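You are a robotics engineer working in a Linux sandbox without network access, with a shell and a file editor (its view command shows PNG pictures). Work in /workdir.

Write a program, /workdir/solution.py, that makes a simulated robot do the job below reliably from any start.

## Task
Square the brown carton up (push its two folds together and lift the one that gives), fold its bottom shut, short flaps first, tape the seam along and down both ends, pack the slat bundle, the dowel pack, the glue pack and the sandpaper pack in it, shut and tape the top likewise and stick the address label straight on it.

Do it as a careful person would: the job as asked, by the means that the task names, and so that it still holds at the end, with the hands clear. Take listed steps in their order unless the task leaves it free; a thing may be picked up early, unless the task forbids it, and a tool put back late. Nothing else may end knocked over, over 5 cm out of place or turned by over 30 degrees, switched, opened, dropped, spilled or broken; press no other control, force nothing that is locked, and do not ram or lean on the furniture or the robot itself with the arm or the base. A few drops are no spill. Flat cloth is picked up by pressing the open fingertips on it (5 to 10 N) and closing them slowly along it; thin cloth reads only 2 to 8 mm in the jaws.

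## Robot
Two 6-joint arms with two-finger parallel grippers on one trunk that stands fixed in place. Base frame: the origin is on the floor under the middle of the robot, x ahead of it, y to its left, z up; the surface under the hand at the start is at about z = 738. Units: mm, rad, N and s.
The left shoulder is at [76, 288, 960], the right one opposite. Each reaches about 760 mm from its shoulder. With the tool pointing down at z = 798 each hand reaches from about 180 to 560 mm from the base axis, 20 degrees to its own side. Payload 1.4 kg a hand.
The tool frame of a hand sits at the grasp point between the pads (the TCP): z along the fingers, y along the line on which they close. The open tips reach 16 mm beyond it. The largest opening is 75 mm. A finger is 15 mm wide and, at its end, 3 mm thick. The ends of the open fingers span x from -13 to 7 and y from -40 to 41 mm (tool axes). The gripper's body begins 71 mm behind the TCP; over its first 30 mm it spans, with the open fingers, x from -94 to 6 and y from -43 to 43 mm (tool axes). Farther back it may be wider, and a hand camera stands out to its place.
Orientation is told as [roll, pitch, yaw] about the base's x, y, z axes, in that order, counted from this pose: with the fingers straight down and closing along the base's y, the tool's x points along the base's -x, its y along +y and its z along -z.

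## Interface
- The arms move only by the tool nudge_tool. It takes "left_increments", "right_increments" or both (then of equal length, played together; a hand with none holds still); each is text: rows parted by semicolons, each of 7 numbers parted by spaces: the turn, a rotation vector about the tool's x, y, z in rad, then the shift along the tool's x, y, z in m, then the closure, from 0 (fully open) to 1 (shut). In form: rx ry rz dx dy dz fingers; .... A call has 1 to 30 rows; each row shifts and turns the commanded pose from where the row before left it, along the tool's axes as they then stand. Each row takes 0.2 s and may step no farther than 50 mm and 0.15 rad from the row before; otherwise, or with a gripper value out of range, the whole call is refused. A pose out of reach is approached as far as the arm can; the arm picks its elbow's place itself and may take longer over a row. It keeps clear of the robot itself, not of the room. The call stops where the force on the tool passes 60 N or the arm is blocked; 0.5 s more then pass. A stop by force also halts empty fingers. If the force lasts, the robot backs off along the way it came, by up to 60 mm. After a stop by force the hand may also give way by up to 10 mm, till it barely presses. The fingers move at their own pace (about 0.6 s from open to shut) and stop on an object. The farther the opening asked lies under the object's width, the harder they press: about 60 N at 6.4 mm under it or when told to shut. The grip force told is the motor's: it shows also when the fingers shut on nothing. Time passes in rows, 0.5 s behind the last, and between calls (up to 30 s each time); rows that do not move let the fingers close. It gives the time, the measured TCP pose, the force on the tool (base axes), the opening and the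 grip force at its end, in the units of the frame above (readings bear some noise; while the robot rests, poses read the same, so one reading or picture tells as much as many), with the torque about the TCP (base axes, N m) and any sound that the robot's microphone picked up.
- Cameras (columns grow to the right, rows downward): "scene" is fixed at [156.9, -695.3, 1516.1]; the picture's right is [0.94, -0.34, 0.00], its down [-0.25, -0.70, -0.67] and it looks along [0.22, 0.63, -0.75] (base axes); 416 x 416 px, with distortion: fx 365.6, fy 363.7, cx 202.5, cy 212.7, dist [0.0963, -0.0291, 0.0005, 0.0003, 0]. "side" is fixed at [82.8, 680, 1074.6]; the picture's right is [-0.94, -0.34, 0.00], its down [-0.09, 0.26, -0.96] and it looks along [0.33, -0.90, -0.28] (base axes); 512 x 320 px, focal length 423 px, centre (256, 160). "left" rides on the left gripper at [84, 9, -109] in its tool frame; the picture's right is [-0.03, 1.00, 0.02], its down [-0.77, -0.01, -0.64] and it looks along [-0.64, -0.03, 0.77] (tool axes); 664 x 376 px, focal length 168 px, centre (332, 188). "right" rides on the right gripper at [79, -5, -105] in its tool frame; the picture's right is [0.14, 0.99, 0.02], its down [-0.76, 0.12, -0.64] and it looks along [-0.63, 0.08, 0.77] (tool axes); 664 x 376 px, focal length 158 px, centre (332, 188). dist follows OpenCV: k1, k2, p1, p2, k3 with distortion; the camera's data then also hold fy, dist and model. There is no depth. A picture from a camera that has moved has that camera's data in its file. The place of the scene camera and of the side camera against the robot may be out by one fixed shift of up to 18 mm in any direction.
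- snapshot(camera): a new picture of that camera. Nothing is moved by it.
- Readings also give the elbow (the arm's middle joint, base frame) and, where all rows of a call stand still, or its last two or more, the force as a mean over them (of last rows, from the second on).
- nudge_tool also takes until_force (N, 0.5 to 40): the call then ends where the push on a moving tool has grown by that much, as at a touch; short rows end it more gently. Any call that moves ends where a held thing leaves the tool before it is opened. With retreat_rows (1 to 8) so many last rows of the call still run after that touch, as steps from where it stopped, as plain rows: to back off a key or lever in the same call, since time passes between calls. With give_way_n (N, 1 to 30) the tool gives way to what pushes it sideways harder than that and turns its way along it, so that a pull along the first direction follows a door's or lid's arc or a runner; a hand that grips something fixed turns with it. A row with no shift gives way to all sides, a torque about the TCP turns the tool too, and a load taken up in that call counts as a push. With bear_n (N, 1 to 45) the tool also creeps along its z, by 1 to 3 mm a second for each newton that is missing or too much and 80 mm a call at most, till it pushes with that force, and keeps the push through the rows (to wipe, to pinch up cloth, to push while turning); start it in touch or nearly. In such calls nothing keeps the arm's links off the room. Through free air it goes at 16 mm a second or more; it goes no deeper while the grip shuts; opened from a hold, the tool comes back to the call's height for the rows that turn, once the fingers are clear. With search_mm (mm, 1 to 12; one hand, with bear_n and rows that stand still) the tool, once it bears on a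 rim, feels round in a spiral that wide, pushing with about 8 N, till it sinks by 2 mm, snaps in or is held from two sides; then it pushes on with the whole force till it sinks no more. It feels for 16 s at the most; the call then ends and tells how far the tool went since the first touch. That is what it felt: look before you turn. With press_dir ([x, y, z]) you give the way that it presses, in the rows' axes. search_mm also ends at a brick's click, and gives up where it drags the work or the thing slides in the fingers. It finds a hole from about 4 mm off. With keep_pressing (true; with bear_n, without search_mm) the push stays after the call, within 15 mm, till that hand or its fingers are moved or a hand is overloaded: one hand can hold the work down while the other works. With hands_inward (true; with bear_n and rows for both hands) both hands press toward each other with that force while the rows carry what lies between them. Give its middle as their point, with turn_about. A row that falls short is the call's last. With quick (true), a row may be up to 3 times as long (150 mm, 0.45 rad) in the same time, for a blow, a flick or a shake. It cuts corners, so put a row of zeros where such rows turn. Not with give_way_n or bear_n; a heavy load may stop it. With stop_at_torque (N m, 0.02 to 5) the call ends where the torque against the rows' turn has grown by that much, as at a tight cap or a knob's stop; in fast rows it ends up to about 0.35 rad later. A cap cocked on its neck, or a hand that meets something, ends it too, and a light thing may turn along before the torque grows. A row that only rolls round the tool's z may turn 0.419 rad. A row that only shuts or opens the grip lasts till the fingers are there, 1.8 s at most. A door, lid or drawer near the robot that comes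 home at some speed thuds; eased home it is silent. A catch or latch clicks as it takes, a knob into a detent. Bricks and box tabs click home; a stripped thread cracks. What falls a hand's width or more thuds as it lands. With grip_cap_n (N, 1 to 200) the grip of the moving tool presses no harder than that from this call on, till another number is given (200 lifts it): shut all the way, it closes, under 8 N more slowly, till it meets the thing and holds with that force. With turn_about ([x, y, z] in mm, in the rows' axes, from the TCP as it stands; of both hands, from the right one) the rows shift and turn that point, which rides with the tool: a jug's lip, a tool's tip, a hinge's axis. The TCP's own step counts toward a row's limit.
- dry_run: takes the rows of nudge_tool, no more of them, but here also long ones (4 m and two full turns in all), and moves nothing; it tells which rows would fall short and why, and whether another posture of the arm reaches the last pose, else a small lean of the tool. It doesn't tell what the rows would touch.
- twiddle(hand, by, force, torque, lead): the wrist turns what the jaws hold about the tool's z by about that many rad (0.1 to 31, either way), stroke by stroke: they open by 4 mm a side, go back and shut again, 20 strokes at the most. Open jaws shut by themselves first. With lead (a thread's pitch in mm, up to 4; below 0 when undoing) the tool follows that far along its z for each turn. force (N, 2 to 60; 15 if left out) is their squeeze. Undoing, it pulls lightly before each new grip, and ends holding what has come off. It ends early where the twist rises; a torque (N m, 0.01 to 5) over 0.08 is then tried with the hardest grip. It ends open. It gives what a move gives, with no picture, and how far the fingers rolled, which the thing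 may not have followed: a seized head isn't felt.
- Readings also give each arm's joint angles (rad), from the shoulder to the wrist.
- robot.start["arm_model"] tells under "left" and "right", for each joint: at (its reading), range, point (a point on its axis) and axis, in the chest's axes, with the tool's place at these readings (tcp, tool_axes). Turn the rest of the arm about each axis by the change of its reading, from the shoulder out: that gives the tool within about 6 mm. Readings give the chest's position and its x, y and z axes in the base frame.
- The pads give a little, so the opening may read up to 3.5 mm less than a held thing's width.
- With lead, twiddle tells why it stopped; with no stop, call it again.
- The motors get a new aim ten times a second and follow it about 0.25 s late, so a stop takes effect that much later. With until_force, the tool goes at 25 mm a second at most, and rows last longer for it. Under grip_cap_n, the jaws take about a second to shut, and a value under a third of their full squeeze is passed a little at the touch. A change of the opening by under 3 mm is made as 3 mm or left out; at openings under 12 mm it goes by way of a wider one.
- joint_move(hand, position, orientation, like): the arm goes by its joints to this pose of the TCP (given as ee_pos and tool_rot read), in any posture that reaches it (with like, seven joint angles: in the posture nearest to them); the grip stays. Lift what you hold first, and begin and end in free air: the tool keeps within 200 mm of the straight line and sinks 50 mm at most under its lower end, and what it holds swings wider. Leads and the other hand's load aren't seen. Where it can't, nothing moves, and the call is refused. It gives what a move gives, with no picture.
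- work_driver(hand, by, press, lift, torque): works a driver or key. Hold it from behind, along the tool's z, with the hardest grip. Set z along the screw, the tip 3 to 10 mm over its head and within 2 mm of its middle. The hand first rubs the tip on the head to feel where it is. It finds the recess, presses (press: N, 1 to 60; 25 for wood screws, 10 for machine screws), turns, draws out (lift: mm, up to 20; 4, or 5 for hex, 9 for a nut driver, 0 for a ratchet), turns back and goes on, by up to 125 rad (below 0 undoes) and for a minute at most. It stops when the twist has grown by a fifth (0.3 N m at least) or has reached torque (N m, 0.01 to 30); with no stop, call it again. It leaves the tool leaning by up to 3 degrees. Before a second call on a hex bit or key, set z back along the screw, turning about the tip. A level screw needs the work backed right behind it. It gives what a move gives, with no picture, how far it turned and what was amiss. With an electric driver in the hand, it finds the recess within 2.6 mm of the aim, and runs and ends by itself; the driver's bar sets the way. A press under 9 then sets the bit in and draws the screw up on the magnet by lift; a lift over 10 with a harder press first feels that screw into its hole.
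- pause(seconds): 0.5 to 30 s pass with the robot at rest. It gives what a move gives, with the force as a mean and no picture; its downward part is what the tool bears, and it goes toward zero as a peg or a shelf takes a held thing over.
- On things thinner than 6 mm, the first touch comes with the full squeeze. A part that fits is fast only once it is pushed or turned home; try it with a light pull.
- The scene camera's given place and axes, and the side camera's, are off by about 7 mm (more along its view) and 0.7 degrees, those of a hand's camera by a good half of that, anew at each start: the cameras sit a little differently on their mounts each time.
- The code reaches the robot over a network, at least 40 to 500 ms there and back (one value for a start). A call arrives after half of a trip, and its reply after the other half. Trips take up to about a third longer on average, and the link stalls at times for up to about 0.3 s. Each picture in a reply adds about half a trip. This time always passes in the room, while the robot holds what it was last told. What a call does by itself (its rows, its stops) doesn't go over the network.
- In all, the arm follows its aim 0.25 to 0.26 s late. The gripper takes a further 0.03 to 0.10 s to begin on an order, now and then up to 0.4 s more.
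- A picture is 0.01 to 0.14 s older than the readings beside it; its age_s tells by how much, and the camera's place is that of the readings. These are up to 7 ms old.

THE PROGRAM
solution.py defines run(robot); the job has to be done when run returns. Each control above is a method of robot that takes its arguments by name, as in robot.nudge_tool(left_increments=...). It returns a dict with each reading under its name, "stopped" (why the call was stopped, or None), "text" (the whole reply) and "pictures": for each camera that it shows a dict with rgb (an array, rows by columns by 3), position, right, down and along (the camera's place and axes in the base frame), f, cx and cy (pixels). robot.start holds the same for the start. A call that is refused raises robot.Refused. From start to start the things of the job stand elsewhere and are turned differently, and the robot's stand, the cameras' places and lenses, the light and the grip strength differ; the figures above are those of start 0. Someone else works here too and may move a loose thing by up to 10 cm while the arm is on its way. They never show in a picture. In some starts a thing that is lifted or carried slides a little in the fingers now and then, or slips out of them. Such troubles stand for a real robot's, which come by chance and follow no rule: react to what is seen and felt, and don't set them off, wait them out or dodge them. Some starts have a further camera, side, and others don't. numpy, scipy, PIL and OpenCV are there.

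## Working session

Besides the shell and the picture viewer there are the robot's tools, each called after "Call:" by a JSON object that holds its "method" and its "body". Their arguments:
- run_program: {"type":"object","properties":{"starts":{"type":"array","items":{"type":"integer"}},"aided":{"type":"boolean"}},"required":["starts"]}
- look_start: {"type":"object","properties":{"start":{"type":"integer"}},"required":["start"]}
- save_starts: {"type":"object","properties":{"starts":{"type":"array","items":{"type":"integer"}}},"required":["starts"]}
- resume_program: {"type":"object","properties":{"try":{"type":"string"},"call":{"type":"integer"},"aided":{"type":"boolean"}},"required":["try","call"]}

Start 0 reads:
time: 0.0
left_ee_pos: [323.7, 78.8, 954.2]
left_tool_rot: [-0.005, 0.0, -0.004]
left_force: [-0.7, -0.1, 0.5]
left_ft_torque: [0.0, -0.02, 0.0]
left_gripper_width: 75.0
left_grip_force: 0.1
left_joint angles: [0.621, 0.414, 0.0, 1.426, 1.299, 1.566, 0.618]
left_elbow: [162.2, 227.1, 1201.8]
right_ee_pos: [355.4, -265.2, 977.6]
right_tool_rot: [0.007, -0.002, 0.002]
right_force: [-0.7, -0.5, 0.0]
right_ft_torque: [0.0, 0.0, 0.0]
right_gripper_width: 75.0
right_grip_force: 0.1
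right_joint angles: [0.099, 0.262, 0.0, 1.538, 1.339, 1.566, 0.098]
right_elbow: [148.0, -291.0, 1214.9]
chest position: [-0.1, -0.1, 960.0]
chest axes: [[1.0, 0.0, 0.0], [0.0, 1.0, 0.0], [0.0, 0.0, 1.0]]
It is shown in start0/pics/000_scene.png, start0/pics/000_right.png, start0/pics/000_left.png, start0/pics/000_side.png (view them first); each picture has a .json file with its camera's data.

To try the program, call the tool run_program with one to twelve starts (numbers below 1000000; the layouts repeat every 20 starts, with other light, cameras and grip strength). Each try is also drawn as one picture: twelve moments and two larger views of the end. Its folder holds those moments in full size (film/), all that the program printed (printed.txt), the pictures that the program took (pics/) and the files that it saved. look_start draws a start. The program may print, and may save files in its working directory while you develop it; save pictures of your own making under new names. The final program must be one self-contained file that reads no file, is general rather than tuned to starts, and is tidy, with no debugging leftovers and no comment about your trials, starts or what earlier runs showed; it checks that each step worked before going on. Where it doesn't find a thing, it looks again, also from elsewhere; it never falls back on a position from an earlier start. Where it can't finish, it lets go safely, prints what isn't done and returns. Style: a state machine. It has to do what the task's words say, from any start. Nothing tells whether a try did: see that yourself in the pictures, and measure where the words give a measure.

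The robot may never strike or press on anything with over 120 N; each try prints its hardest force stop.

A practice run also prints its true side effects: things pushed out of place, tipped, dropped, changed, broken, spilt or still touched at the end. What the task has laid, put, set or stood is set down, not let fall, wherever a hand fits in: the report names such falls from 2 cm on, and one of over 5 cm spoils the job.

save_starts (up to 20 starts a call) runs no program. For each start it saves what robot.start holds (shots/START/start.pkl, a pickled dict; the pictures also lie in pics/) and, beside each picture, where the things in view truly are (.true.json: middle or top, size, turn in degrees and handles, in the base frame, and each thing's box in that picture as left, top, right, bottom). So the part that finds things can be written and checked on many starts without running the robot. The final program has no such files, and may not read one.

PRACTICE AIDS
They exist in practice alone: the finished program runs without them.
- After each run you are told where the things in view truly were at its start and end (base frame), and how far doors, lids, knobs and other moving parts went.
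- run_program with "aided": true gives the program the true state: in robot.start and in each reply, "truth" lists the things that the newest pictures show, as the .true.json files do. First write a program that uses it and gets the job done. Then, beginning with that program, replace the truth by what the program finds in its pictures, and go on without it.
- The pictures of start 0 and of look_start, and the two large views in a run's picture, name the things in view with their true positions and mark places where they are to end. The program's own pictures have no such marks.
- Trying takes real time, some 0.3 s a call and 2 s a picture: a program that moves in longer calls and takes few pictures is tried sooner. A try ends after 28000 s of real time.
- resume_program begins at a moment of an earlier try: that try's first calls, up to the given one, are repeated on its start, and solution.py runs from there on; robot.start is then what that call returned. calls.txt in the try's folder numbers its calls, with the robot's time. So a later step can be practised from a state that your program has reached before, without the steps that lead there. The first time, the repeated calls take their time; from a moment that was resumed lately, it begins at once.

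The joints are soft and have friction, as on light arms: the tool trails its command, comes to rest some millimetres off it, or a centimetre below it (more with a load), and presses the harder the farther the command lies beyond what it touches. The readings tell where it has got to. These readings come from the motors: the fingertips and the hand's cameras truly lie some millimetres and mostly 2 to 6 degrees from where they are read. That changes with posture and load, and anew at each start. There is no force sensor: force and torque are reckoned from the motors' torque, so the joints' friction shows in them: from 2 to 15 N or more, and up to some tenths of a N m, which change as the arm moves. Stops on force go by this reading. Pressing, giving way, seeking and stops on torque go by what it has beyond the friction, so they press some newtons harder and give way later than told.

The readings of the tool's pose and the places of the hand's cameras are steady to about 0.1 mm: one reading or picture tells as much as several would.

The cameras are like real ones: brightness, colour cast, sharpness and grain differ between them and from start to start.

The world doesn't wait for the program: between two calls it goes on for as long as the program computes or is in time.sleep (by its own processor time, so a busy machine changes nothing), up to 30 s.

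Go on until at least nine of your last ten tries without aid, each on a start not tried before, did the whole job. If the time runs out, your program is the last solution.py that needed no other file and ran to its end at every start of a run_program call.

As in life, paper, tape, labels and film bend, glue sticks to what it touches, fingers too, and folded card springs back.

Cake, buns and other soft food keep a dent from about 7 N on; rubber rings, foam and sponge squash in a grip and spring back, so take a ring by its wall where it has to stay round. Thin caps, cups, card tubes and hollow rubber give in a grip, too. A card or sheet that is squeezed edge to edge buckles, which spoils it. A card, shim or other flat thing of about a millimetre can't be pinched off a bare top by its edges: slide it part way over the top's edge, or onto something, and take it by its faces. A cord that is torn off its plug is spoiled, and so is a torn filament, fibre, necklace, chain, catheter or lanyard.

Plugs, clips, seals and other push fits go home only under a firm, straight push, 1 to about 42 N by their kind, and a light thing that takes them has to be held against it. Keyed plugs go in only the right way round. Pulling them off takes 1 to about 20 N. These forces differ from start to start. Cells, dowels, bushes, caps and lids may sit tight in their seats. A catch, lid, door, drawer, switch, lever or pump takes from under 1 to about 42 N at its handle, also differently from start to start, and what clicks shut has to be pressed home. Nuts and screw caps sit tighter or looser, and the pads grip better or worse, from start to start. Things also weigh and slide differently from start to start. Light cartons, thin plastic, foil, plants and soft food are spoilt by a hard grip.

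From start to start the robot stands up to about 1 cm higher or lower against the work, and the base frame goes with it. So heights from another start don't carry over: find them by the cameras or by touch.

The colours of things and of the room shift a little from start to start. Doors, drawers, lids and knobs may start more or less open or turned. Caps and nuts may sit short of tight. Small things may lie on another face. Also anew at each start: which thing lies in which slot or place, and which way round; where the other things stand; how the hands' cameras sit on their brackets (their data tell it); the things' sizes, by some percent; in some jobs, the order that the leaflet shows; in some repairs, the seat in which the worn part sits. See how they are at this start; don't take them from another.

```bash
cd /workdir; ls -laR . | head -50; for f in start0/pics/*.json; do echo $f; cat $f; echo; done; nproc; free -g; python3 -c "import sys; print(sys.version)"; pip list 2>/dev/null
```

```text
.:
total 16
drwxr-xr-x  4 agent agent 4096 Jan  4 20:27 .
drwxr-xr-x 22 root  root  4096 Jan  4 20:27 ..
drwxr-xr-x  2 agent agent 4096 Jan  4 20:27 pics
drwxr-xr-x  3 agent agent 4096 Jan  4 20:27 start0

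./pics:
total 8
drwxr-xr-x 2 agent agent 4096 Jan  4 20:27 .
drwxr-xr-x 4 agent agent 4096 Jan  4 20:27 ..

./start0:
total 12
drwxr-xr-x 3 agent agent 4096 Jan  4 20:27 .
drwxr-xr-x 4 agent agent 4096 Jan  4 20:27 ..
drwxr-xr-x 2 agent agent 4096 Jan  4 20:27 pics

./start0/pics:
total 1184
drwxr-xr-x 2 agent agent   4096 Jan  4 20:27 .
drwxr-xr-x 3 agent agent   4096 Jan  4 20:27 ..
-rw-r--r-- 1 agent agent    196 Jan  1  1970 000_left.json
-rw-r--r-- 1 agent agent 294443 Jan  1  1970 000_left.png
-rw-r--r-- 1 agent agent    197 Jan  1  1970 000_right.json
-rw-r--r-- 1 agent agent 368211 Jan  1  1970 000_right.png
-rw-r--r-- 1 agent agent    274 Jan  1  1970 000_scene.json
-rw-r--r-- 1 agent agent 255674 Jan  1  1970 000_scene.png
-rw-r--r-- 1 agent agent    194 Jan  1  1970 000_side.json
-rw-r--r-- 1 agent agent 262750 Jan  1  1970 000_side.png
start0/pics/000_left.json
{"position": [240.1, 89.4, 1063.2], "right": [0.031, 0.9992, -0.0273], "down": [0.7702, -0.0065, 0.6377], "along": [0.6369, -0.0408, -0.7698], "f": 168.0, "cx": 332.0, "cy": 188.0, "age_s": 0.042}
start0/pics/000_right.json
{"position": [274.8, -271.3, 1082.1], "right": [-0.1463, 0.9892, -0.0117], "down": [0.7576, 0.1197, 0.6416], "along": [0.6361, 0.085, -0.7669], "f": 158.5, "cx": 332.0, "cy": 188.0, "age_s": 0.033}
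start0/pics/000_scene.json
{"position": [156.9, -695.3, 1516.1], "right": [0.9417, -0.3364, 0.0], "down": [-0.2513, -0.7033, -0.665], "along": [0.2237, 0.6262, -0.7469], "f": 365.6, "cx": 202.5, "cy": 212.7, "fy": 363.7, "dist": [0.0963, -0.0291, 0.0005, 0.0003, 0], "model": "radial", "age_s": 0.091}
start0/pics/000_side.json
{"position": [82.8, 680.0, 1074.6], "right": [-0.9407, -0.3393, 0.0], "down": [-0.0941, 0.2607, -0.9608], "along": [0.326, -0.9038, -0.2772], "f": 423.1, "cx": 256.0, "cy": 160.0, "age_s": 0.11}
2
               total        used        free      shared  buff/cache   available
Mem:               3           0           3           0           0           3
Swap:              0           0           0
3.13.15 (main, Aug  5 2026, 12:25:43) [GCC 15.3.0]
```

View /workdir/start0/pics/000_scene.png

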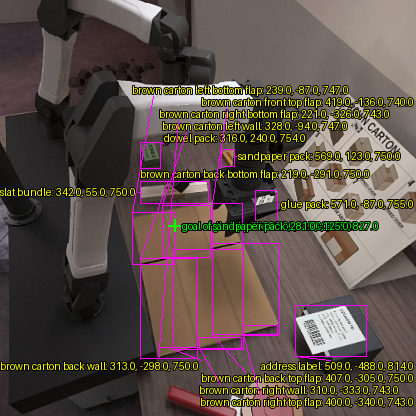

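View /workdir/start0/pics/000_right.png

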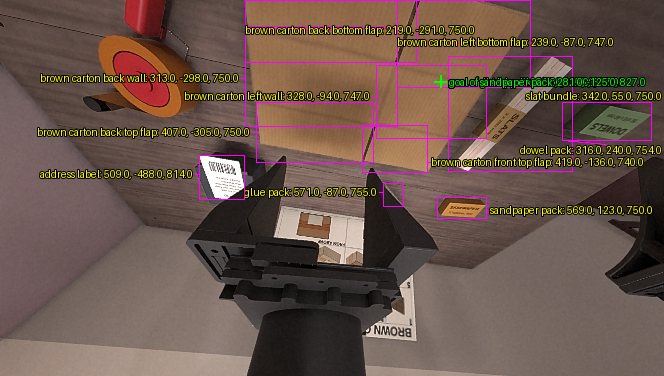

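View /workdir/start0/pics/000_left.png

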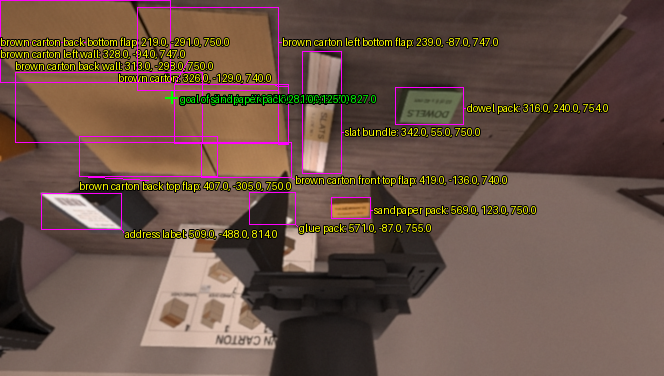

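View /workdir/start0/pics/000_side.png

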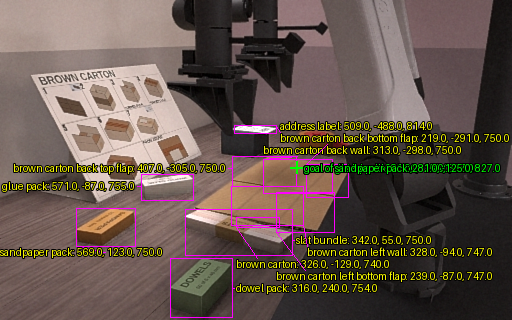

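Call:
{"method": "save_starts", "body": {"starts": [0,1,2,3,4,5,6,7,8,9,10,11,12,13,14,15,16,17,18,19]}}

```text
shots/0: start.pkl, pics/000_scene.true.json, pics/000_right.true.json, pics/000_left.true.json, pics/000_side.true.json
shots/1: start.pkl, pics/000_scene.true.json, pics/000_right.true.json, pics/000_left.true.json, pics/000_side.true.json
shots/2: start.pkl, pics/000_scene.true.json, pics/000_right.true.json, pics/000_left.true.json, pics/000_side.true.json
shots/3: start.pkl, pics/000_scene.true.json, pics/000_right.true.json, pics/000_left.true.json, pics/000_side.true.json
shots/4: start.pkl, pics/000_scene.true.json, pics/000_right.true.json, pics/000_left.true.json, pics/000_side.true.json
shots/5: start.pkl, pics/000_scene.true.json, pics/000_right.true.json, pics/000_left.true.json, pics/000_side.true.json
shots/6: start.pkl, pics/000_scene.true.json, pics/000_right.true.json, pics/000_left.true.json, pics/000_side.true.json
shots/7: start.pkl, pics/000_scene.true.json, pics/000_right.true.json, pics/000_left.true.json, pics/000_side.true.json
shots/8: start.pkl, pics/000_scene.true.json, pics/000_right.true.json, pics/000_left.true.json, pics/000_side.true.json
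shots/9: start.pkl, pics/000_scene.true.json, pics/000_right.true.json, pics/000_left.true.json, pics/000_side.true.json
shots/10: start.pkl, pics/000_scene.true.json, pics/000_right.true.json, pics/000_left.true.json, pics/000_side.true.json
shots/11: start.pkl, pics/000_scene.true.json, pics/000_right.true.json, pics/000_left.true.json, pics/000_side.true.json
shots/12: start.pkl, pics/000_scene.true.json, pics/000_right.true.json, pics/000_left.true.json, pics/000_side.true.json
shots/13: start.pkl, pics/000_scene.true.json, pics/000_right.true.json, pics/000_left.true.json, pics/000_side.true.json
shots/14: start.pkl, pics/000_scene.true.json, pics/000_right.true.json, pics/000_left.true.json, pics/000_side.true.json
shots/15: start.pkl, pics/000_scene.true.json, pics/000_right.true.json, pics/000_left.true.json, pics/000_side.true.json
shots/16: start.pkl, pics/000_scene.true.json, pics/000_right.true.json, pics/000_left.true.json, pics/000_side.true.json
shots/17: start.pkl, pics/000_scene.true.json, pics/000_right.true.json, pics/000_left.true.json, pics/000_side.true.json
shots/18: start.pkl, pics/000_scene.true.json, pics/000_right.true.json, pics/000_left.true.json, pics/000_side.true.json
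shots/19: start.pkl, pics/000_scene.true.json, pics/000_right.true.json, pics/000_left.true.json, pics/000_side.true.json
```

```bash
cd /workdir; ls -R shots | head -40; cat shots/0/pics/*scene.true.json; python3 -c "
import numpy, scipy, cv2, PIL; print(numpy.__version__, scipy.__version__, cv2.__version__, PIL.__version__)
import importlib
for m in ['mujoco','matplotlib','torch','sklearn','skimage','numba']:
    try: importlib.import_module(m); print(m,'yes')
    except Exception as e: print(m,'no')
"
```

```text
shots:
0
1
10
11
12
13
14
15
16
17
18
19
2
3
4
5
6
7
8
9

shots/0:
pics
start.pkl

shots/0/pics:
000_left.json
000_left.png
000_left.true.json
000_right.json
000_right.png
000_right.true.json
000_scene.json
000_scene.png
000_scene.true.json
000_side.json
000_side.png
000_side.true.json

{"time_s": 0.0, "things": [{"name": "brown carton", "centre": [326.0, -129.0, 740.0], "size": [240.0, 101.0, 4.0], "yaw": -94.0, "tilt": 0, "foot_top_z": [738.0, 742.0]}, {"name": "slat bundle", "centre": [342.0, 55.0, 750.0], "size": [200.0, 45.0, 23.0], "yaw": -11.0, "tilt": 0, "foot_top_z": [738.0, 762.0], "box": [140, 181, 208, 203]}, {"name": "brown carton inside", "top": [281.0, -125.0, 827.0], "size": [228.0, 158.0], "yaw": -94.0}, {"name": "dowel pack", "centre": [316.0, 240.0, 754.0], "size": [84.0, 47.0, 32.0], "yaw": -93.0, "tilt": 0, "foot_top_z": [738.0, 770.0], "box": [140, 142, 160, 168]}, {"name": "glue pack", "centre": [571.0, -87.0, 755.0], "size": [109.0, 40.0, 34.0], "yaw": 47.0, "tilt": 0, "foot_top_z": [739.0, 772.0], "box": [255, 190, 277, 223]}, {"name": "sandpaper pack", "centre": [569.0, 123.0, 750.0], "size": [99.0, 51.0, 24.0], "yaw": 93.0, "tilt": 0, "foot_top_z": [738.0, 762.0], "box": [221, 149, 234, 166]}, {"name": "address label", "centre": [509.0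, -488.0, 814.0], "size": [76.0, 114.0, 0.0], "yaw": -94.0, "tilt": 0, "foot_top_z": [813.0, 814.0], "box": [295, 305, 366, 356]}, {"name": "brown carton back wall", "centre": [313.0, -298.0, 750.0], "moves": "turns", "axis": [-1.0, 0.07, 0.0], "pivot": [304.0, -418.0, 748.0], "now": 178.0, "shut_open": [90.0, 0.0], "box": [173, 249, 243, 349]}, {"name": "brown carton back top flap", "centre": [407.0, -305.0, 750.0], "handles": [[441.0, -308.0, 750.0]], "moves": "turns", "axis": [0.07, 1.0, 0.0], "pivot": [364.0, -302.0, 750.0], "now": 0.0, "shut_open": [90.0, 0.0], "box": [212, 243, 279, 334]}, {"name": "brown carton right wall", "centre": [310.0, -333.0, 743.0], "moves": "turns", "axis": [-1.0, 0.07, 0.0], "pivot": [317.0, -248.0, 742.0], "now": 2.0, "shut_open": [90.0, 0.0], "box": [199, 337, 241, 348]}, {"name": "brown carton right top flap", "centre": [400.0, -340.0, 743.0], "handles": [[435.0, -342.0, 743.0]], "moves": "turns", "axis": [-0.07, -1.0, 0.03], "pivot": [357.0, -337.0, 743.0], "now": -0.0, "shut_open": [90.0, 0.0], "box": [243, 325, 277, 335]}, {"name": "brown carton back bottom flap", "centre": [219.0, -291.0, 750.0], "handles": [[182.0, -327.0, 750.0]], "moves": "turns", "axis": [-0.07, -1.0, 0.0], "pivot": [263.0, -294.0, 750.0], "now": 0.0, "shut_open": [90.0, 0.0], "box": [140, 258, 197, 358]}, {"name": "brown carton left wall", "centre": [328.0, -94.0, 747.0], "moves": "turns", "axis": [-1.0, 0.07, 0.0], "pivot": [322.0, -178.0, 748.0], "now": 2.0, "shut_open": [90.0, 0.0], "box": [162, 205, 210, 257]}, {"name": "brown carton right bottom flap", "centre": [221.0, -326.0, 743.0], "handles": [[188.0, -297.0, 742.0]], "moves": "turns", "axis": [0.07, 1.0, -0.03], "pivot": [264.0, -330.0, 743.0], "now": -0.0, "shut_open": [90.0, 0.0], "box": [159, 347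, 197, 358]}, {"name": "brown carton front top flap", "centre": [419.0, -136.0, 740.0], "handles": [[454.0, -138.0, 740.0]], "moves": "turns", "axis": [-0.07, -1.0, 0.0], "pivot": [376.0, -132.0, 740.0], "now": 0.0, "shut_open": [90.0, 0.0], "box": [212, 203, 242, 249]}, {"name": "brown carton left bottom flap", "centre": [239.0, -87.0, 747.0], "handles": [[202.0, -112.0, 748.0]], "moves": "turns", "axis": [-0.07, -1.0, 0.03], "pivot": [282.0, -90.0, 747.0], "now": 0.0, "shut_open": [90.0, 0.0], "box": [132, 212, 174, 264]}]}2.3.5 1.16.1 4.12.0 12.3.0
mujoco yes
matplotlib no
torch no
sklearn no
skimage no
numba no
```

```bash
cd /workdir; python3 -c "
import json,glob,pickle
seen={}
for f in glob.glob('shots/0/pics/*.true.json'):
    for t in json.load(open(f))['things']:
        t.pop('box',None); seen[t['name']]=t
for k,v in seen.items(): print(v)
s=pickle.load(open('shots/0/start.pkl','rb'))
for k,v in s.items():
    if k!='pictures': print(k,':',v)
print({c:list(p.keys()) for c,p in s['pictures'].items()})
import mujoco; print(mujoco.__version__)
"
python3 -c "
import cv2,numpy as np
ims=[cv2.imread(f'/workdir/shots/{i}/pics/000_scene.png') for i in range(20)]
cv2.imwrite('/workdir/pics/all_scene.png',np.vstack([np.hstack(ims[i*5:i*5+5]) for i in range(4)]))
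"
```

```text
{'name': 'brown carton', 'centre': [326.0, -129.0, 740.0], 'size': [240.0, 101.0, 4.0], 'yaw': -94.0, 'tilt': 0, 'foot_top_z': [738.0, 742.0]}
{'name': 'slat bundle', 'centre': [342.0, 55.0, 750.0], 'size': [200.0, 45.0, 23.0], 'yaw': -11.0, 'tilt': 0, 'foot_top_z': [738.0, 762.0]}
{'name': 'brown carton inside', 'top': [281.0, -125.0, 827.0], 'size': [228.0, 158.0], 'yaw': -94.0}
{'name': 'dowel pack', 'centre': [316.0, 240.0, 754.0], 'size': [84.0, 47.0, 32.0], 'yaw': -93.0, 'tilt': 0, 'foot_top_z': [738.0, 770.0]}
{'name': 'glue pack', 'centre': [571.0, -87.0, 755.0], 'size': [109.0, 40.0, 34.0], 'yaw': 47.0, 'tilt': 0, 'foot_top_z': [739.0, 772.0]}
{'name': 'sandpaper pack', 'centre': [569.0, 123.0, 750.0], 'size': [99.0, 51.0, 24.0], 'yaw': 93.0, 'tilt': 0, 'foot_top_z': [738.0, 762.0]}
{'name': 'address label', 'centre': [509.0, -488.0, 814.0], 'size': [76.0, 114.0, 0.0], 'yaw': -94.0, 'tilt': 0, 'foot_top_z': [813.0, 814.0]}
{'name': 'brown carton back wall', 'centre': [313.0, -298.0, 750.0], 'moves': 'turns', 'axis': [-1.0, 0.07, 0.0], 'pivot': [304.0, -418.0, 748.0], 'now': 178.0, 'shut_open': [90.0, 0.0]}
{'name': 'brown carton back top flap', 'centre': [407.0, -305.0, 750.0], 'handles': [[441.0, -308.0, 750.0]], 'moves': 'turns', 'axis': [0.07, 1.0, 0.0], 'pivot': [364.0, -302.0, 750.0], 'now': 0.0, 'shut_open': [90.0, 0.0]}
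{'name': 'brown carton right wall', 'centre': [310.0, -333.0, 743.0], 'moves': 'turns', 'axis': [-1.0, 0.07, 0.0], 'pivot': [317.0, -248.0, 742.0], 'now': 2.0, 'shut_open': [90.0, 0.0]}
{'name': 'brown carton right top flap', 'centre': [400.0, -340.0, 743.0], 'handles': [[435.0, -342.0, 743.0]], 'moves': 'turns', 'axis': [-0.07, -1.0, 0.03], 'pivot': [357.0, -337.0, 743.0], 'now': -0.0, 'shut_open': [90.0, 0.0]}
{'name': 'brown carton back bottom flap', 'centre': [219.0, -291.0, 750.0], 'handles': [[182.0, -327.0, 750.0]], 'moves': 'turns', 'axis': [-0.07, -1.0, 0.0], 'pivot': [263.0, -294.0, 750.0], 'now': 0.0, 'shut_open': [90.0, 0.0]}
{'name': 'brown carton left wall', 'centre': [328.0, -94.0, 747.0], 'moves': 'turns', 'axis': [-1.0, 0.07, 0.0], 'pivot': [322.0, -178.0, 748.0], 'now': 2.0, 'shut_open': [90.0, 0.0]}
{'name': 'brown carton right bottom flap', 'centre': [221.0, -326.0, 743.0], 'handles': [[188.0, -297.0, 742.0]], 'moves': 'turns', 'axis': [0.07, 1.0, -0.03], 'pivot': [264.0, -330.0, 743.0], 'now': -0.0, 'shut_open': [90.0, 0.0]}
{'name': 'brown carton front top flap', 'centre': [419.0, -136.0, 740.0], 'handles': [[454.0, -138.0, 740.0]], 'moves': 'turns', 'axis': [-0.07, -1.0, 0.0], 'pivot': [376.0, -132.0, 740.0], 'now': 0.0, 'shut_open': [90.0, 0.0]}
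{'name': 'brown carton left bottom flap', 'centre': [239.0, -87.0, 747.0], 'handles': [[202.0, -112.0, 748.0]], 'moves': 'turns', 'axis': [-0.07, -1.0, 0.03], 'pivot': [282.0, -90.0, 747.0], 'now': 0.0, 'shut_open': [90.0, 0.0]}
stopped : None
text : time: 0.0
left_ee_pos: [323.7, 78.8, 954.2]
left_tool_rot: [-0.005, 0.0, -0.004]
left_force: [-0.7, -0.1, 0.5]
left_ft_torque: [0.0, -0.02, 0.0]
left_gripper_width: 75.0
left_grip_force: 0.1
left_joint angles: [0.621, 0.414, 0.0, 1.426, 1.299, 1.566, 0.618]
left_elbow: [162.2, 227.1, 1201.8]
right_ee_pos: [355.4, -265.2, 977.6]
right_tool_rot: [0.007, -0.002, 0.002]
right_force: [-0.7, -0.5, 0.0]
right_ft_torque: [0.0, 0.0, 0.0]
right_gripper_width: 75.0
right_grip_force: 0.1
right_joint angles: [0.099, 0.262, 0.0, 1.538, 1.339, 1.566, 0.098]
right_elbow: [148.0, -291.0, 1214.9]
chest position: [-0.1, -0.1, 960.0]
chest axes: [[1.0, 0.0, 0.0], [0.0, 1.0, 0.0], [0.0, 0.0, 1.0]]
time : 0.0
left_ee_pos : [323.7, 78.8, 954.2]
left_tool_rot : [-0.005, 0.0, -0.004]
left_force : [-0.7, -0.1, 0.5]
left_ft_torque : [0.0, -0.02, 0.0]
left_gripper_width : 75.0
left_grip_force : 0.1
left_joint angles : [0.621, 0.414, 0.0, 1.426, 1.299, 1.566, 0.618]
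left_elbow : [162.2, 227.1, 1201.8]
right_ee_pos : [355.4, -265.2, 977.6]
right_tool_rot : [0.007, -0.002, 0.002]
right_force : [-0.7, -0.5, 0.0]
right_ft_torque : [0.0, 0.0, 0.0]
right_gripper_width : 75.0
right_grip_force : 0.1
right_joint angles : [0.099, 0.262, 0.0, 1.538, 1.339, 1.566, 0.098]
right_elbow : [148.0, -291.0, 1214.9]
chest position : [-0.1, -0.1, 960.0]
chest axes : [[1.0, 0.0, 0.0], [0.0, 1.0, 0.0], [0.0, 0.0, 1.0]]
arm_model : {'left': {'at': [0.62186, 0.41364, 0.0, 1.42593, 1.2987, 1.56626, 0.6182], 'range': [[-2.58309, 3.01942], [-1.53589, 2.05949], [0.0, 0.0], [0.03491, 3.05433], [-1.53589, 1.53589], [0.03491, 3.10669], [-2.05949, 2.05949]], 'point': [[60.0, 300.0, -40.9], [76.2, 288.3, 0.0], [76.2, 288.3, 0.0], [162.5, 226.5, 241.7], [367.4, 79.7, 234.5], [399.8, 56.5, 160.6], [367.7, 79.3, 125.2]], 'axis': [[0.0, 0.0, -1.0], [0.5825, 0.8128, 0.0], [0.0, 0.0, 0.0], [0.5825, 0.8128, 0.0], [0.5825, 0.8128, 0.0], [0.8128, -0.5825, 0.0033], [0.0, 0.0056, 1.0]], 'slides': [False, False, False, False, False, False, False], 'tcp': [323.7, 78.8, -5.8], 'tool_axes': [[-1.0, 0.0036, 0.0], [0.0036, 1.0, -0.0056], [0.0, -0.0056, -1.0]]}, 'right': {'at': [0.09966, 0.2611, 0.0, 1.53851, 1.33902, 1.56486, 0.09844], 'range': [[-2.58309, 3.01942], [-1.53589, 2.05949], [0.0, 0.0], [0.03491, 3.05433], [-1.53589, 1.53589], [0.03491, 3.10669], [-2.05949, 2.05949]], 'point': [[60.0, -300.0, -40.9], [79.9, -298.0, 0.0], [79.9, -298.0, 0.0], [147.7, -291.2, 255.1], [398.7, -266.1, 257.9], [438.2, -262.2, 184.0], [399.0, -265.9, 148.6]], 'axis': [[0.0, 0.0, 1.0], [-0.0995, 0.995, 0.0], [0.0, 0.0, 0.0], [-0.0995, 0.995, 0.0], [-0.0995, 0.995, 0.0], [-0.995, -0.0995, -0.0029], [0.0023, 0.0062, -1.0]], 'slides': [False, False, False, False, False, False, False], 'tcp': [355.3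, -265.1, 17.5], 'tool_axes': [[-1.0, -0.0012, -0.0023], [-0.0012, 1.0, 0.0062], [0.0023, 0.0062, -1.0]]}}
{'scene': ['position', 'right', 'down', 'along', 'f', 'cx', 'cy', 'fy', 'dist', 'model', 'age_s', 'rgb'], 'right': ['position', 'right', 'down', 'along', 'f', 'cx', 'cy', 'age_s', 'rgb'], 'left': ['position', 'right', 'down', 'along', 'f', 'cx', 'cy', 'age_s', 'rgb'], 'side': ['position', 'right', 'down', 'along', 'f', 'cx', 'cy', 'age_s', 'rgb']}
3.10.0
```

View /workdir/pics/all_scene.png

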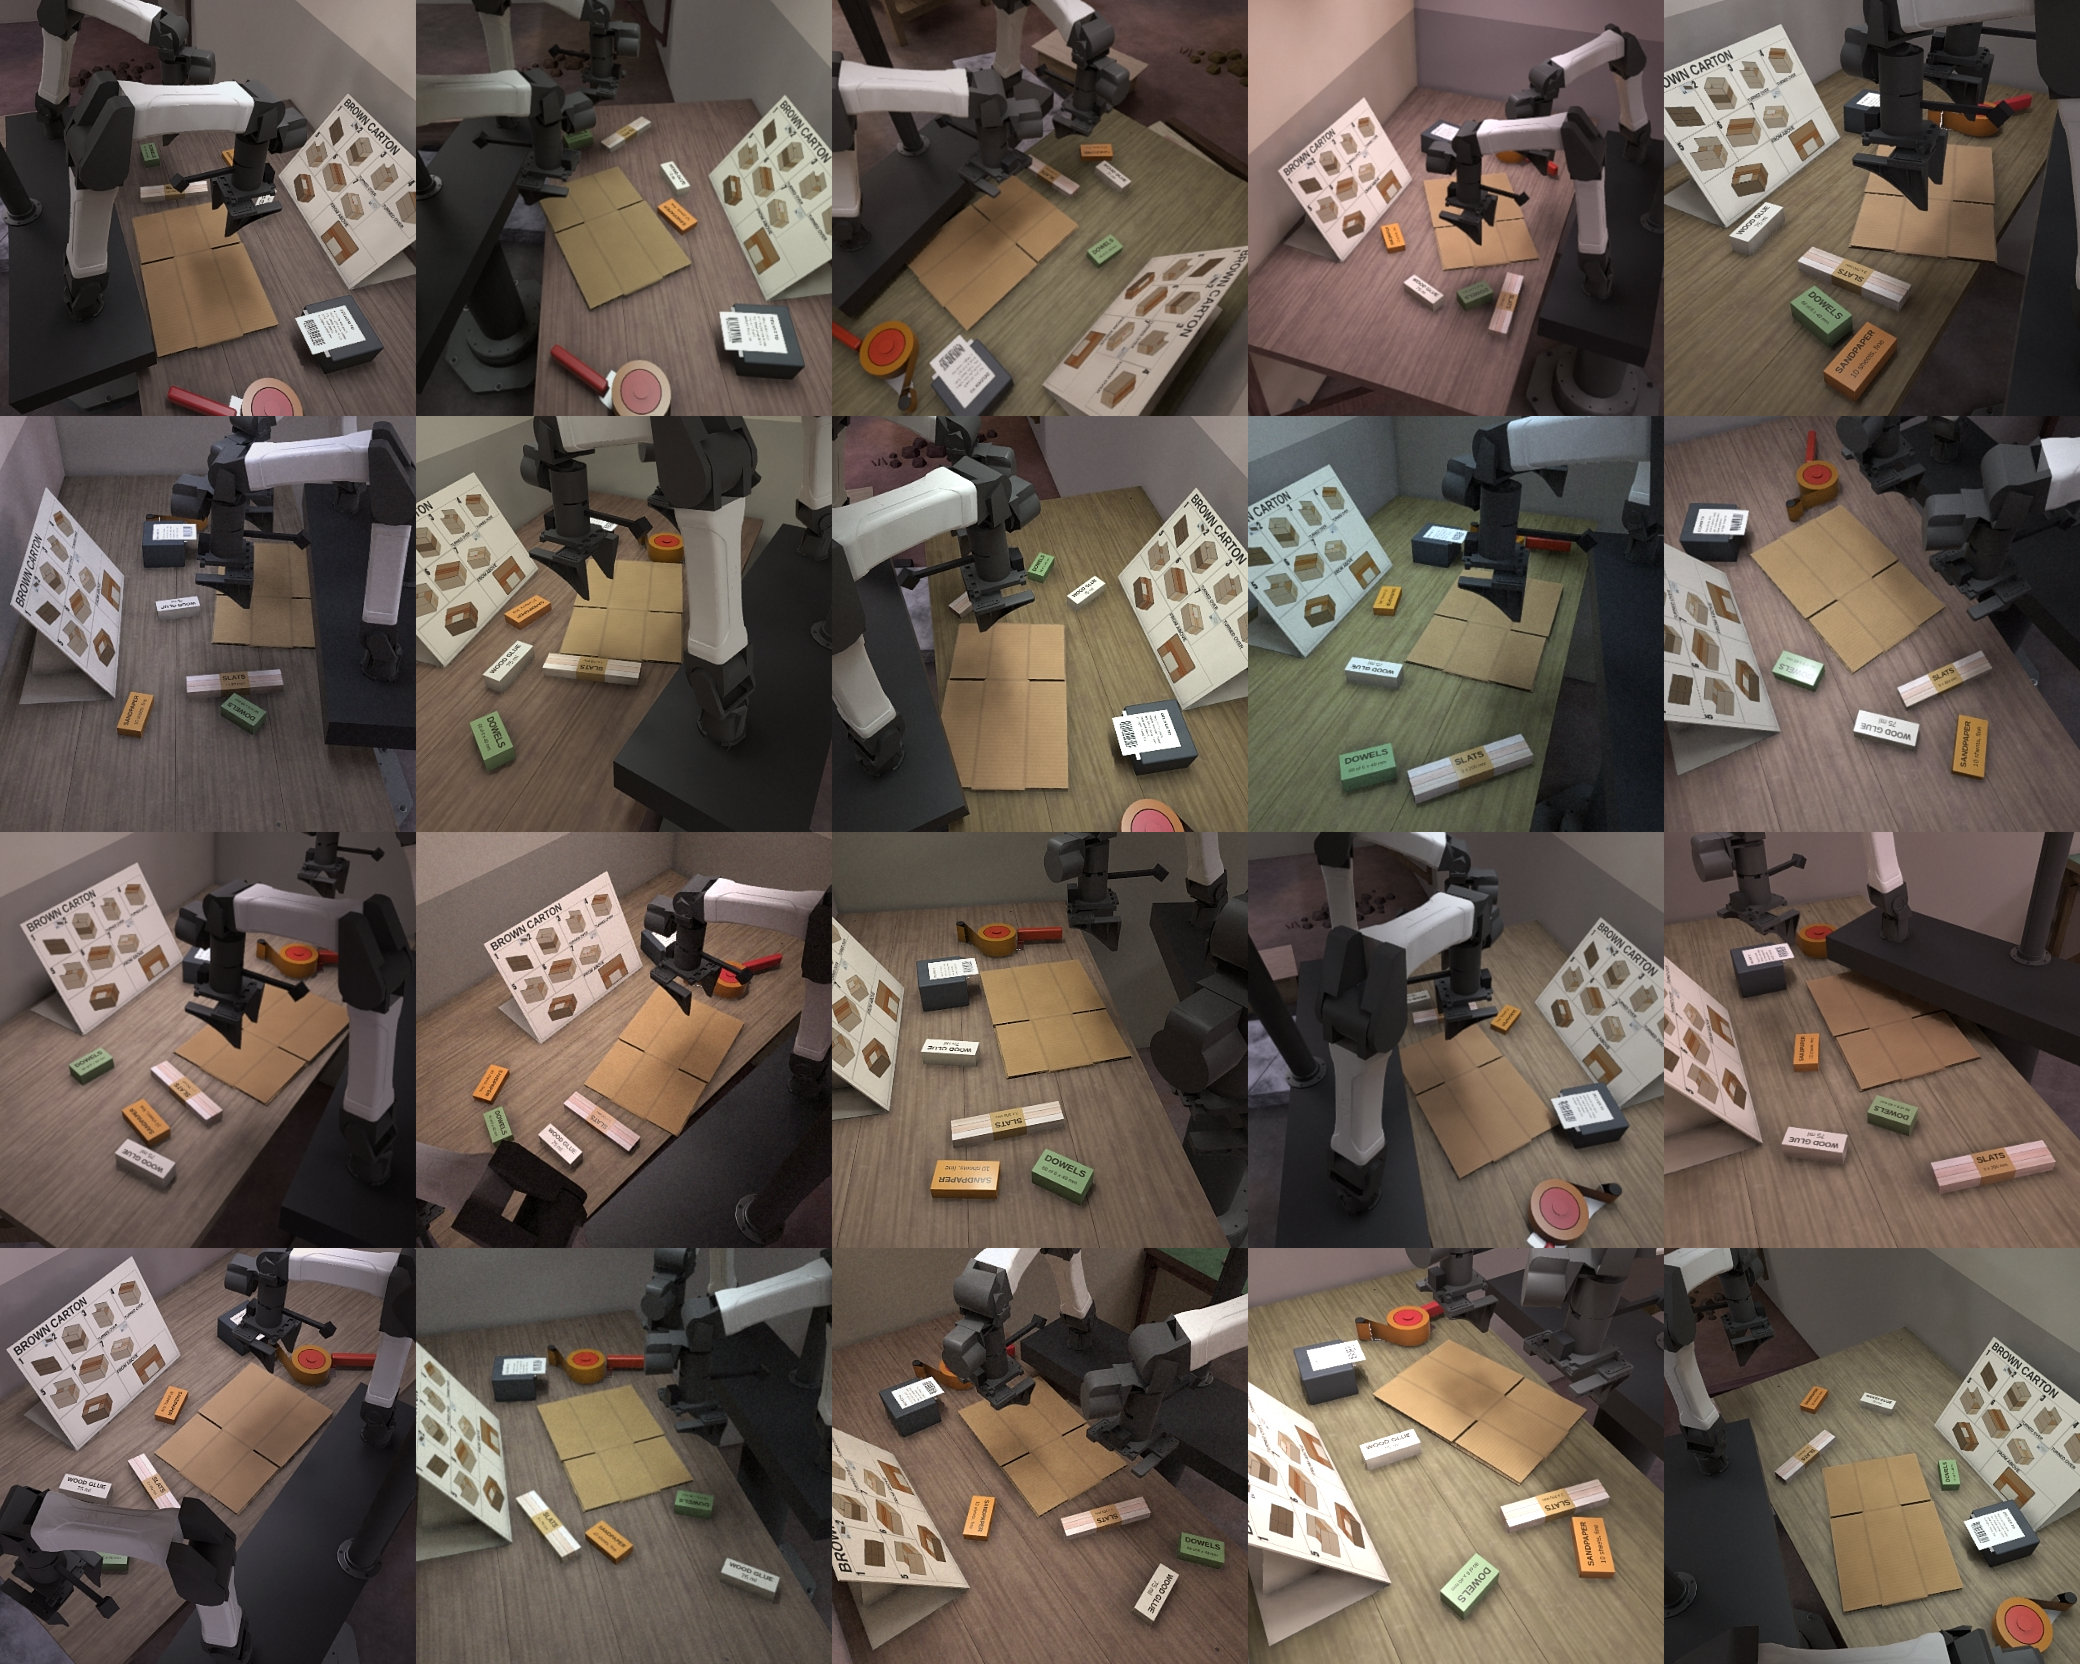

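```bash
cd /workdir
python3 -c "
import json,glob,pickle
names=set()
for i in range(20):
    seen={}
    for f in glob.glob(f'shots/{i}/pics/*.true.json'):
        for t in json.load(open(f))['things']:
            t.pop('box',None); seen[t['name']]=t; names.add(t['name'])
    s=pickle.load(open(f'shots/{i}/start.pkl','rb'))
    out=f'{i:2d} '
    for k,v in seen.items():
        if 'moves' in v or 'inside' in k: continue
    for k in ['brown carton','slat bundle','dowel pack','glue pack','sandpaper pack','address label']:
        v=seen.get(k)
        if v: out+=k[:3]+' %d,%d,%d %dx%dx%d y%d | '%(*v['centre'],*v['size'],v['yaw'])
    out+=str(seen.get('brown carton inside',{}).get('size'))
    print(out, 'side' in s['pictures'], s['pictures']['right']['rgb'].shape[:2], int(s['pictures']['right']['f']), int(s['pictures']['left']['f']))
print(names)
"
```

```text
 0 bro 326,-129,740 240x101x4 y-94 | sla 342,55,750 200x45x23 y-11 | dow 316,240,754 84x47x32 y-93 | glu 571,-87,755 109x40x34 y47 | san 569,123,750 99x51x24 y93 | add 509,-488,814 76x114x0 y-94 | [228.0, 158.0] True (376, 664) 158 168
 1 bro 365,106,750 240x101x4 y-54 | sla 406,437,760 200x45x23 y-125 | dow 254,376,764 87x49x33 y35 | glu 581,242,765 113x41x35 y-59 | san 598,100,760 103x54x25 y136 | add 758,-226,823 76x114x0 y-83 | [228.0, 158.0] True (376, 664) 175 147
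 2 bro 310,-5,750 240x101x4 y-101 | sla 300,189,760 200x45x23 y173 | dow 563,44,764 84x48x32 y70 | glu 467,284,765 109x40x34 y-17 | san 375,353,760 99x52x24 y-146 | add 450,-384,824 76x114x0 y-101 | [228.0, 158.0] True (376, 664) 157 166
 3 bro 406,112,752 240x101x4 y-59 | sla 263,341,761 200x45x23 y94 | dow 347,347,765 83x47x31 y50 | glu 472,388,766 107x39x33 y159 | san 640,223,761 97x51x23 y-51 | add 659,-269,825 76x114x0 y-102 | [228.0, 158.0] True (376, 664) 150 170
 4 bro 367,-70,739 240x101x4 y-79 | sla 436,150,749 200x45x23 y-8 | dow 448,250,754 89x50x34 y157 | glu 655,96,756 115x42x36 y-94 | san 361,300,750 105x55x25 y-104 | add 582,-407,813 76x114x0 y-95 | [228.0, 158.0] True (376, 664) 158 156
 5 bro 253,16,743 240x101x4 y-90 | sla 331,262,752 200x45x23 y-170 | dow 310,343,756 79x45x30 y-34 | glu 477,31,757 102x37x32 y16 | san 522,357,752 93x48x22 y-97 | add 512,-216,816 76x114x0 y-84 | [228.0, 158.0] True (376, 664) 160 168
 6 bro 379,44,732 240x101x4 y-64 | sla 357,212,742 200x45x23 y23 | dow 404,449,747 88x49x33 y153 | glu 506,299,748 113x41x35 y-84 | san 604,135,743 103x54x25 y83 | add 661,-267,805 76x114x0 y-80 | [228.0, 158.0] True (376, 664) 173 147
 7 bro 343,-137,735 240x101x4 y-115 | sla 357,106,745 200x45x23 y26 | dow 539,117,749 83x47x31 y43 | glu 610,-22,750 108x39x33 y19 | san 443,288,745 98x51x24 y-82 | add 522,-434,809 76x114x0 y-105 | [228.0, 158.0] True (376, 664) 143 168
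 8 bro 393,-45,750 240x101x4 y-98 | sla 360,284,760 200x45x23 y-147 | dow 520,319,764 83x47x31 y-152 | glu 586,112,765 107x39x33 y-1 | san 647,-147,760 97x51x23 y96 | add 556,-415,823 76x114x0 y-98 | [228.0, 158.0] True (376, 664) 172 162
 9 bro 412,-93,738 240x101x4 y-84 | sla 380,155,748 200x45x23 y173 | dow 625,-21,754 92x52x35 y-53 | glu 542,182,755 119x43x37 y-47 | san 424,291,750 108x56x26 y-135 | add 603,-431,812 76x114x0 y-123 | [228.0, 158.0] True (376, 664) 157 145
10 bro 406,-7,736 240x101x4 y-103 | sla 471,188,746 200x45x23 y-24 | dow 700,215,750 88x49x33 y-110 | glu 446,395,752 113x41x35 y-4 | san 502,303,746 103x54x25 y-26 | add 609,-264,809 76x114x0 y-83 | [228.0, 158.0] True (376, 664) 147 166
11 bro 355,-125,747 240x101x4 y-74 | sla 339,62,757 200x45x23 y10 | dow 491,251,761 82x46x31 y164 | glu 354,172,762 106x39x33 y-174 | san 606,200,757 97x50x23 y120 | add 635,-484,821 76x114x0 y-101 | [228.0, 158.0] True (376, 664) 144 178
12 bro 439,-19,733 240x101x4 y-77 | sla 536,250,743 200x45x23 y13 | dow 442,365,747 88x49x33 y151 | glu 664,61,748 113x41x35 y-7 | san 597,364,743 103x54x25 y-3 | add 686,-184,806 76x114x0 y-77 | [228.0, 158.0] True (376, 664) 167 142
13 bro 299,36,735 240x101x4 y-75 | sla 320,224,745 200x45x23 y-179 | dow 406,337,749 85x48x32 y55 | glu 229,300,750 110x40x34 y-175 | san 494,159,745 100x52x24 y-137 | add 542,-211,808 76x114x0 y-91 | [228.0, 158.0] True (376, 664) 147 163
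14 bro 249,-142,735 240x101x4 y-121 | sla 428,175,745 200x45x23 y142 | dow 444,-17,749 82x46x31 y-74 | glu 581,-81,750 106x38x33 y-62 | san 413,-267,745 96x50x23 y-138 | add 254,-546,809 76x114x0 y-121 | [228.0, 158.0] True (376, 664) 163 143
15 bro 359,-124,743 240x101x4 y-95 | sla 432,63,753 200x45x23 y157 | dow 409,261,758 89x50x34 y-146 | glu 562,162,759 115x42x36 y-159 | san 557,-165,754 105x55x25 y106 | add 516,-497,816 76x114x0 y-103 | [228.0, 158.0] True (376, 664) 146 171
16 bro 458,64,751 240x101x4 y-84 | sla 666,217,761 200x45x23 y110 | dow 344,250,764 81x46x30 y-29 | glu 313,464,765 104x38x32 y139 | san 551,298,761 95x49x23 y119 | add 631,-311,824 76x114x0 y-101 | [228.0, 158.0] True (376, 664) 164 158
17 bro 328,-128,739 240x101x4 y-101 | sla 381,73,749 200x45x23 y-28 | dow 304,264,753 85x48x32 y119 | glu 447,250,754 110x40x34 y8 | san 579,-128,749 100x52x24 y39 | add 467,-507,812 76x114x0 y-101 | [228.0, 158.0] True (376, 664) 145 150
18 bro 313,-82,738 240x101x4 y-69 | sla 371,151,747 200x45x23 y-11 | dow 588,211,752 88x50x33 y19 | glu 579,-119,753 113x41x35 y175 | san 370,251,748 103x54x25 y-121 | add 584,-389,811 76x114x0 y-97 | [228.0, 158.0] True (376, 664) 151 170
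19 sla 285,339,754 200x45x23 y-148 | dow 636,142,757 82x46x31 y73 | glu 547,465,758 106x39x33 y-42 | san 363,555,754 97x50x23 y48 | add 639,-67,817 76x114x0 y-91 | [228.0, 158.0] True (376, 664) 146 161
{'sandpaper pack', 'brown carton front bottom flap', 'carton leaflet', 'address label', 'brown carton inside', 'brown carton back wall', 'slat bundle', 'brown carton left wall', 'label feeder', 'brown carton back bottom flap', 'brown carton right bottom flap', 'red tape gun', 'brown carton', 'brown carton left bottom flap', 'brown carton left top flap', 'glue pack', 'brown carton right top flap', 'dowel pack', 'brown carton front top flap', 'brown carton right wall', 'brown carton back top flap'}
```

```bash
cd /workdir; python3 -c "
import json,glob,pickle
for i in range(20):
    seen={}
    for f in glob.glob(f'shots/{i}/pics/*.true.json'):
        for t in json.load(open(f))['things']:
            t.pop('box',None); seen[t['name']]=t
    for k in ['red tape gun','label feeder','carton leaflet']:
        if k in seen: print(i,{a:b for a,b in seen[k].items()})
"
python3 -c "
import cv2,numpy as np
a=cv2.imread('shots/11/pics/000_scene.png')[30:190,60:220]
b=cv2.imread('shots/0/pics/000_side.png')[50:210,20:200]
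c=cv2.imread('shots/12/pics/000_scene.png')[70:190,70:250]
d=cv2.imread('shots/0/pics/000_right.png')[0:140,60:240]
r=lambda x:cv2.resize(x,(720,640),interpolation=cv2.INTER_CUBIC)
cv2.imwrite('pics/z.png',np.vstack([np.hstack([r(a),r(b)]),np.hstack([r(c),r(d)])]))
"
```

```text
2 {'name': 'red tape gun', 'centre': [244.0, -445.0, 777.0], 'size': [307.0, 125.0, 58.0], 'yaw': 3.0, 'tilt': 0, 'foot_top_z': [748.0, 806.0], 'handles': [[152.0, -467.0, 777.0]]}
3 {'name': 'red tape gun', 'centre': [421.0, -314.0, 779.0], 'size': [307.0, 125.0, 58.0], 'yaw': -31.0, 'tilt': 0, 'foot_top_z': [750.0, 808.0], 'handles': [[332.0, -280.0, 779.0]]}
5 {'name': 'label feeder', 'centre': [538.0, -213.0, 778.0], 'size': [120.0, 118.0, 75.0], 'yaw': -84.0, 'tilt': 0, 'foot_top_z': [741.0, 816.0]}
6 {'name': 'red tape gun', 'centre': [412.0, -320.0, 759.0], 'size': [307.0, 125.0, 58.0], 'yaw': 8.0, 'tilt': 0, 'foot_top_z': [730.0, 788.0], 'handles': [[322.0, -349.0, 759.0]]}
8 {'name': 'red tape gun', 'centre': [358.0, -492.0, 777.0], 'size': [307.0, 125.0, 58.0], 'yaw': -2.0, 'tilt': 0, 'foot_top_z': [748.0, 806.0], 'handles': [[264.0, -507.0, 777.0]]}
9 {'name': 'red tape gun', 'centre': [315.0, -515.0, 766.0], 'size': [307.0, 125.0, 58.0], 'yaw': 58.0, 'tilt': 0, 'foot_top_z': [737.0, 795.0], 'handles': [[280.0, -603.0, 766.0]]}
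10 {'name': 'red tape gun', 'centre': [394.0, -423.0, 763.0], 'size': [307.0, 125.0, 58.0], 'yaw': 23.0, 'tilt': 0, 'foot_top_z': [734.0, 792.0], 'handles': [[314.0, -476.0, 763.0]]}
14 {'name': 'red tape gun', 'centre': [36.0, -530.0, 763.0], 'size': [307.0, 125.0, 58.0], 'yaw': -53.0, 'tilt': 0, 'foot_top_z': [734.0, 792.0], 'handles': [[-34.0, -465.0, 763.0]]}
14 {'name': 'label feeder', 'centre': [277.0, -559.0, 771.0], 'size': [120.0, 118.0, 75.0], 'yaw': -121.0, 'tilt': 0, 'foot_top_z': [734.0, 809.0]}
14 {'name': 'carton leaflet', 'centre': [605.0, -393.0, 866.0], 'size': [420.0, 193.0, 265.0], 'yaw': -121.0, 'tilt': 0, 'foot_top_z': [734.0, 999.0]}
15 {'name': 'red tape gun', 'centre': [297.0, -519.0, 770.0], 'size': [307.0, 125.0, 58.0], 'yaw': 33.0, 'tilt': 0, 'foot_top_z': [741.0, 799.0], 'handles': [[228.0, -584.0, 770.0]]}
16 {'name': 'red tape gun', 'centre': [417.0, -335.0, 778.0], 'size': [307.0, 125.0, 58.0], 'yaw': -16.0, 'tilt': 0, 'foot_top_z': [749.0, 807.0], 'handles': [[323.0, -326.0, 778.0]]}
17 {'name': 'label feeder', 'centre': [492.0, -512.0, 774.0], 'size': [120.0, 118.0, 75.0], 'yaw': -101.0, 'tilt': 0, 'foot_top_z': [737.0, 812.0]}
19 {'name': 'red tape gun', 'centre': [572.0, -297.0, 771.0], 'size': [307.0, 125.0, 58.0], 'yaw': 37.0, 'tilt': 0, 'foot_top_z': [742.0, 800.0], 'handles': [[508.0, -367.0, 771.0]]}
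```

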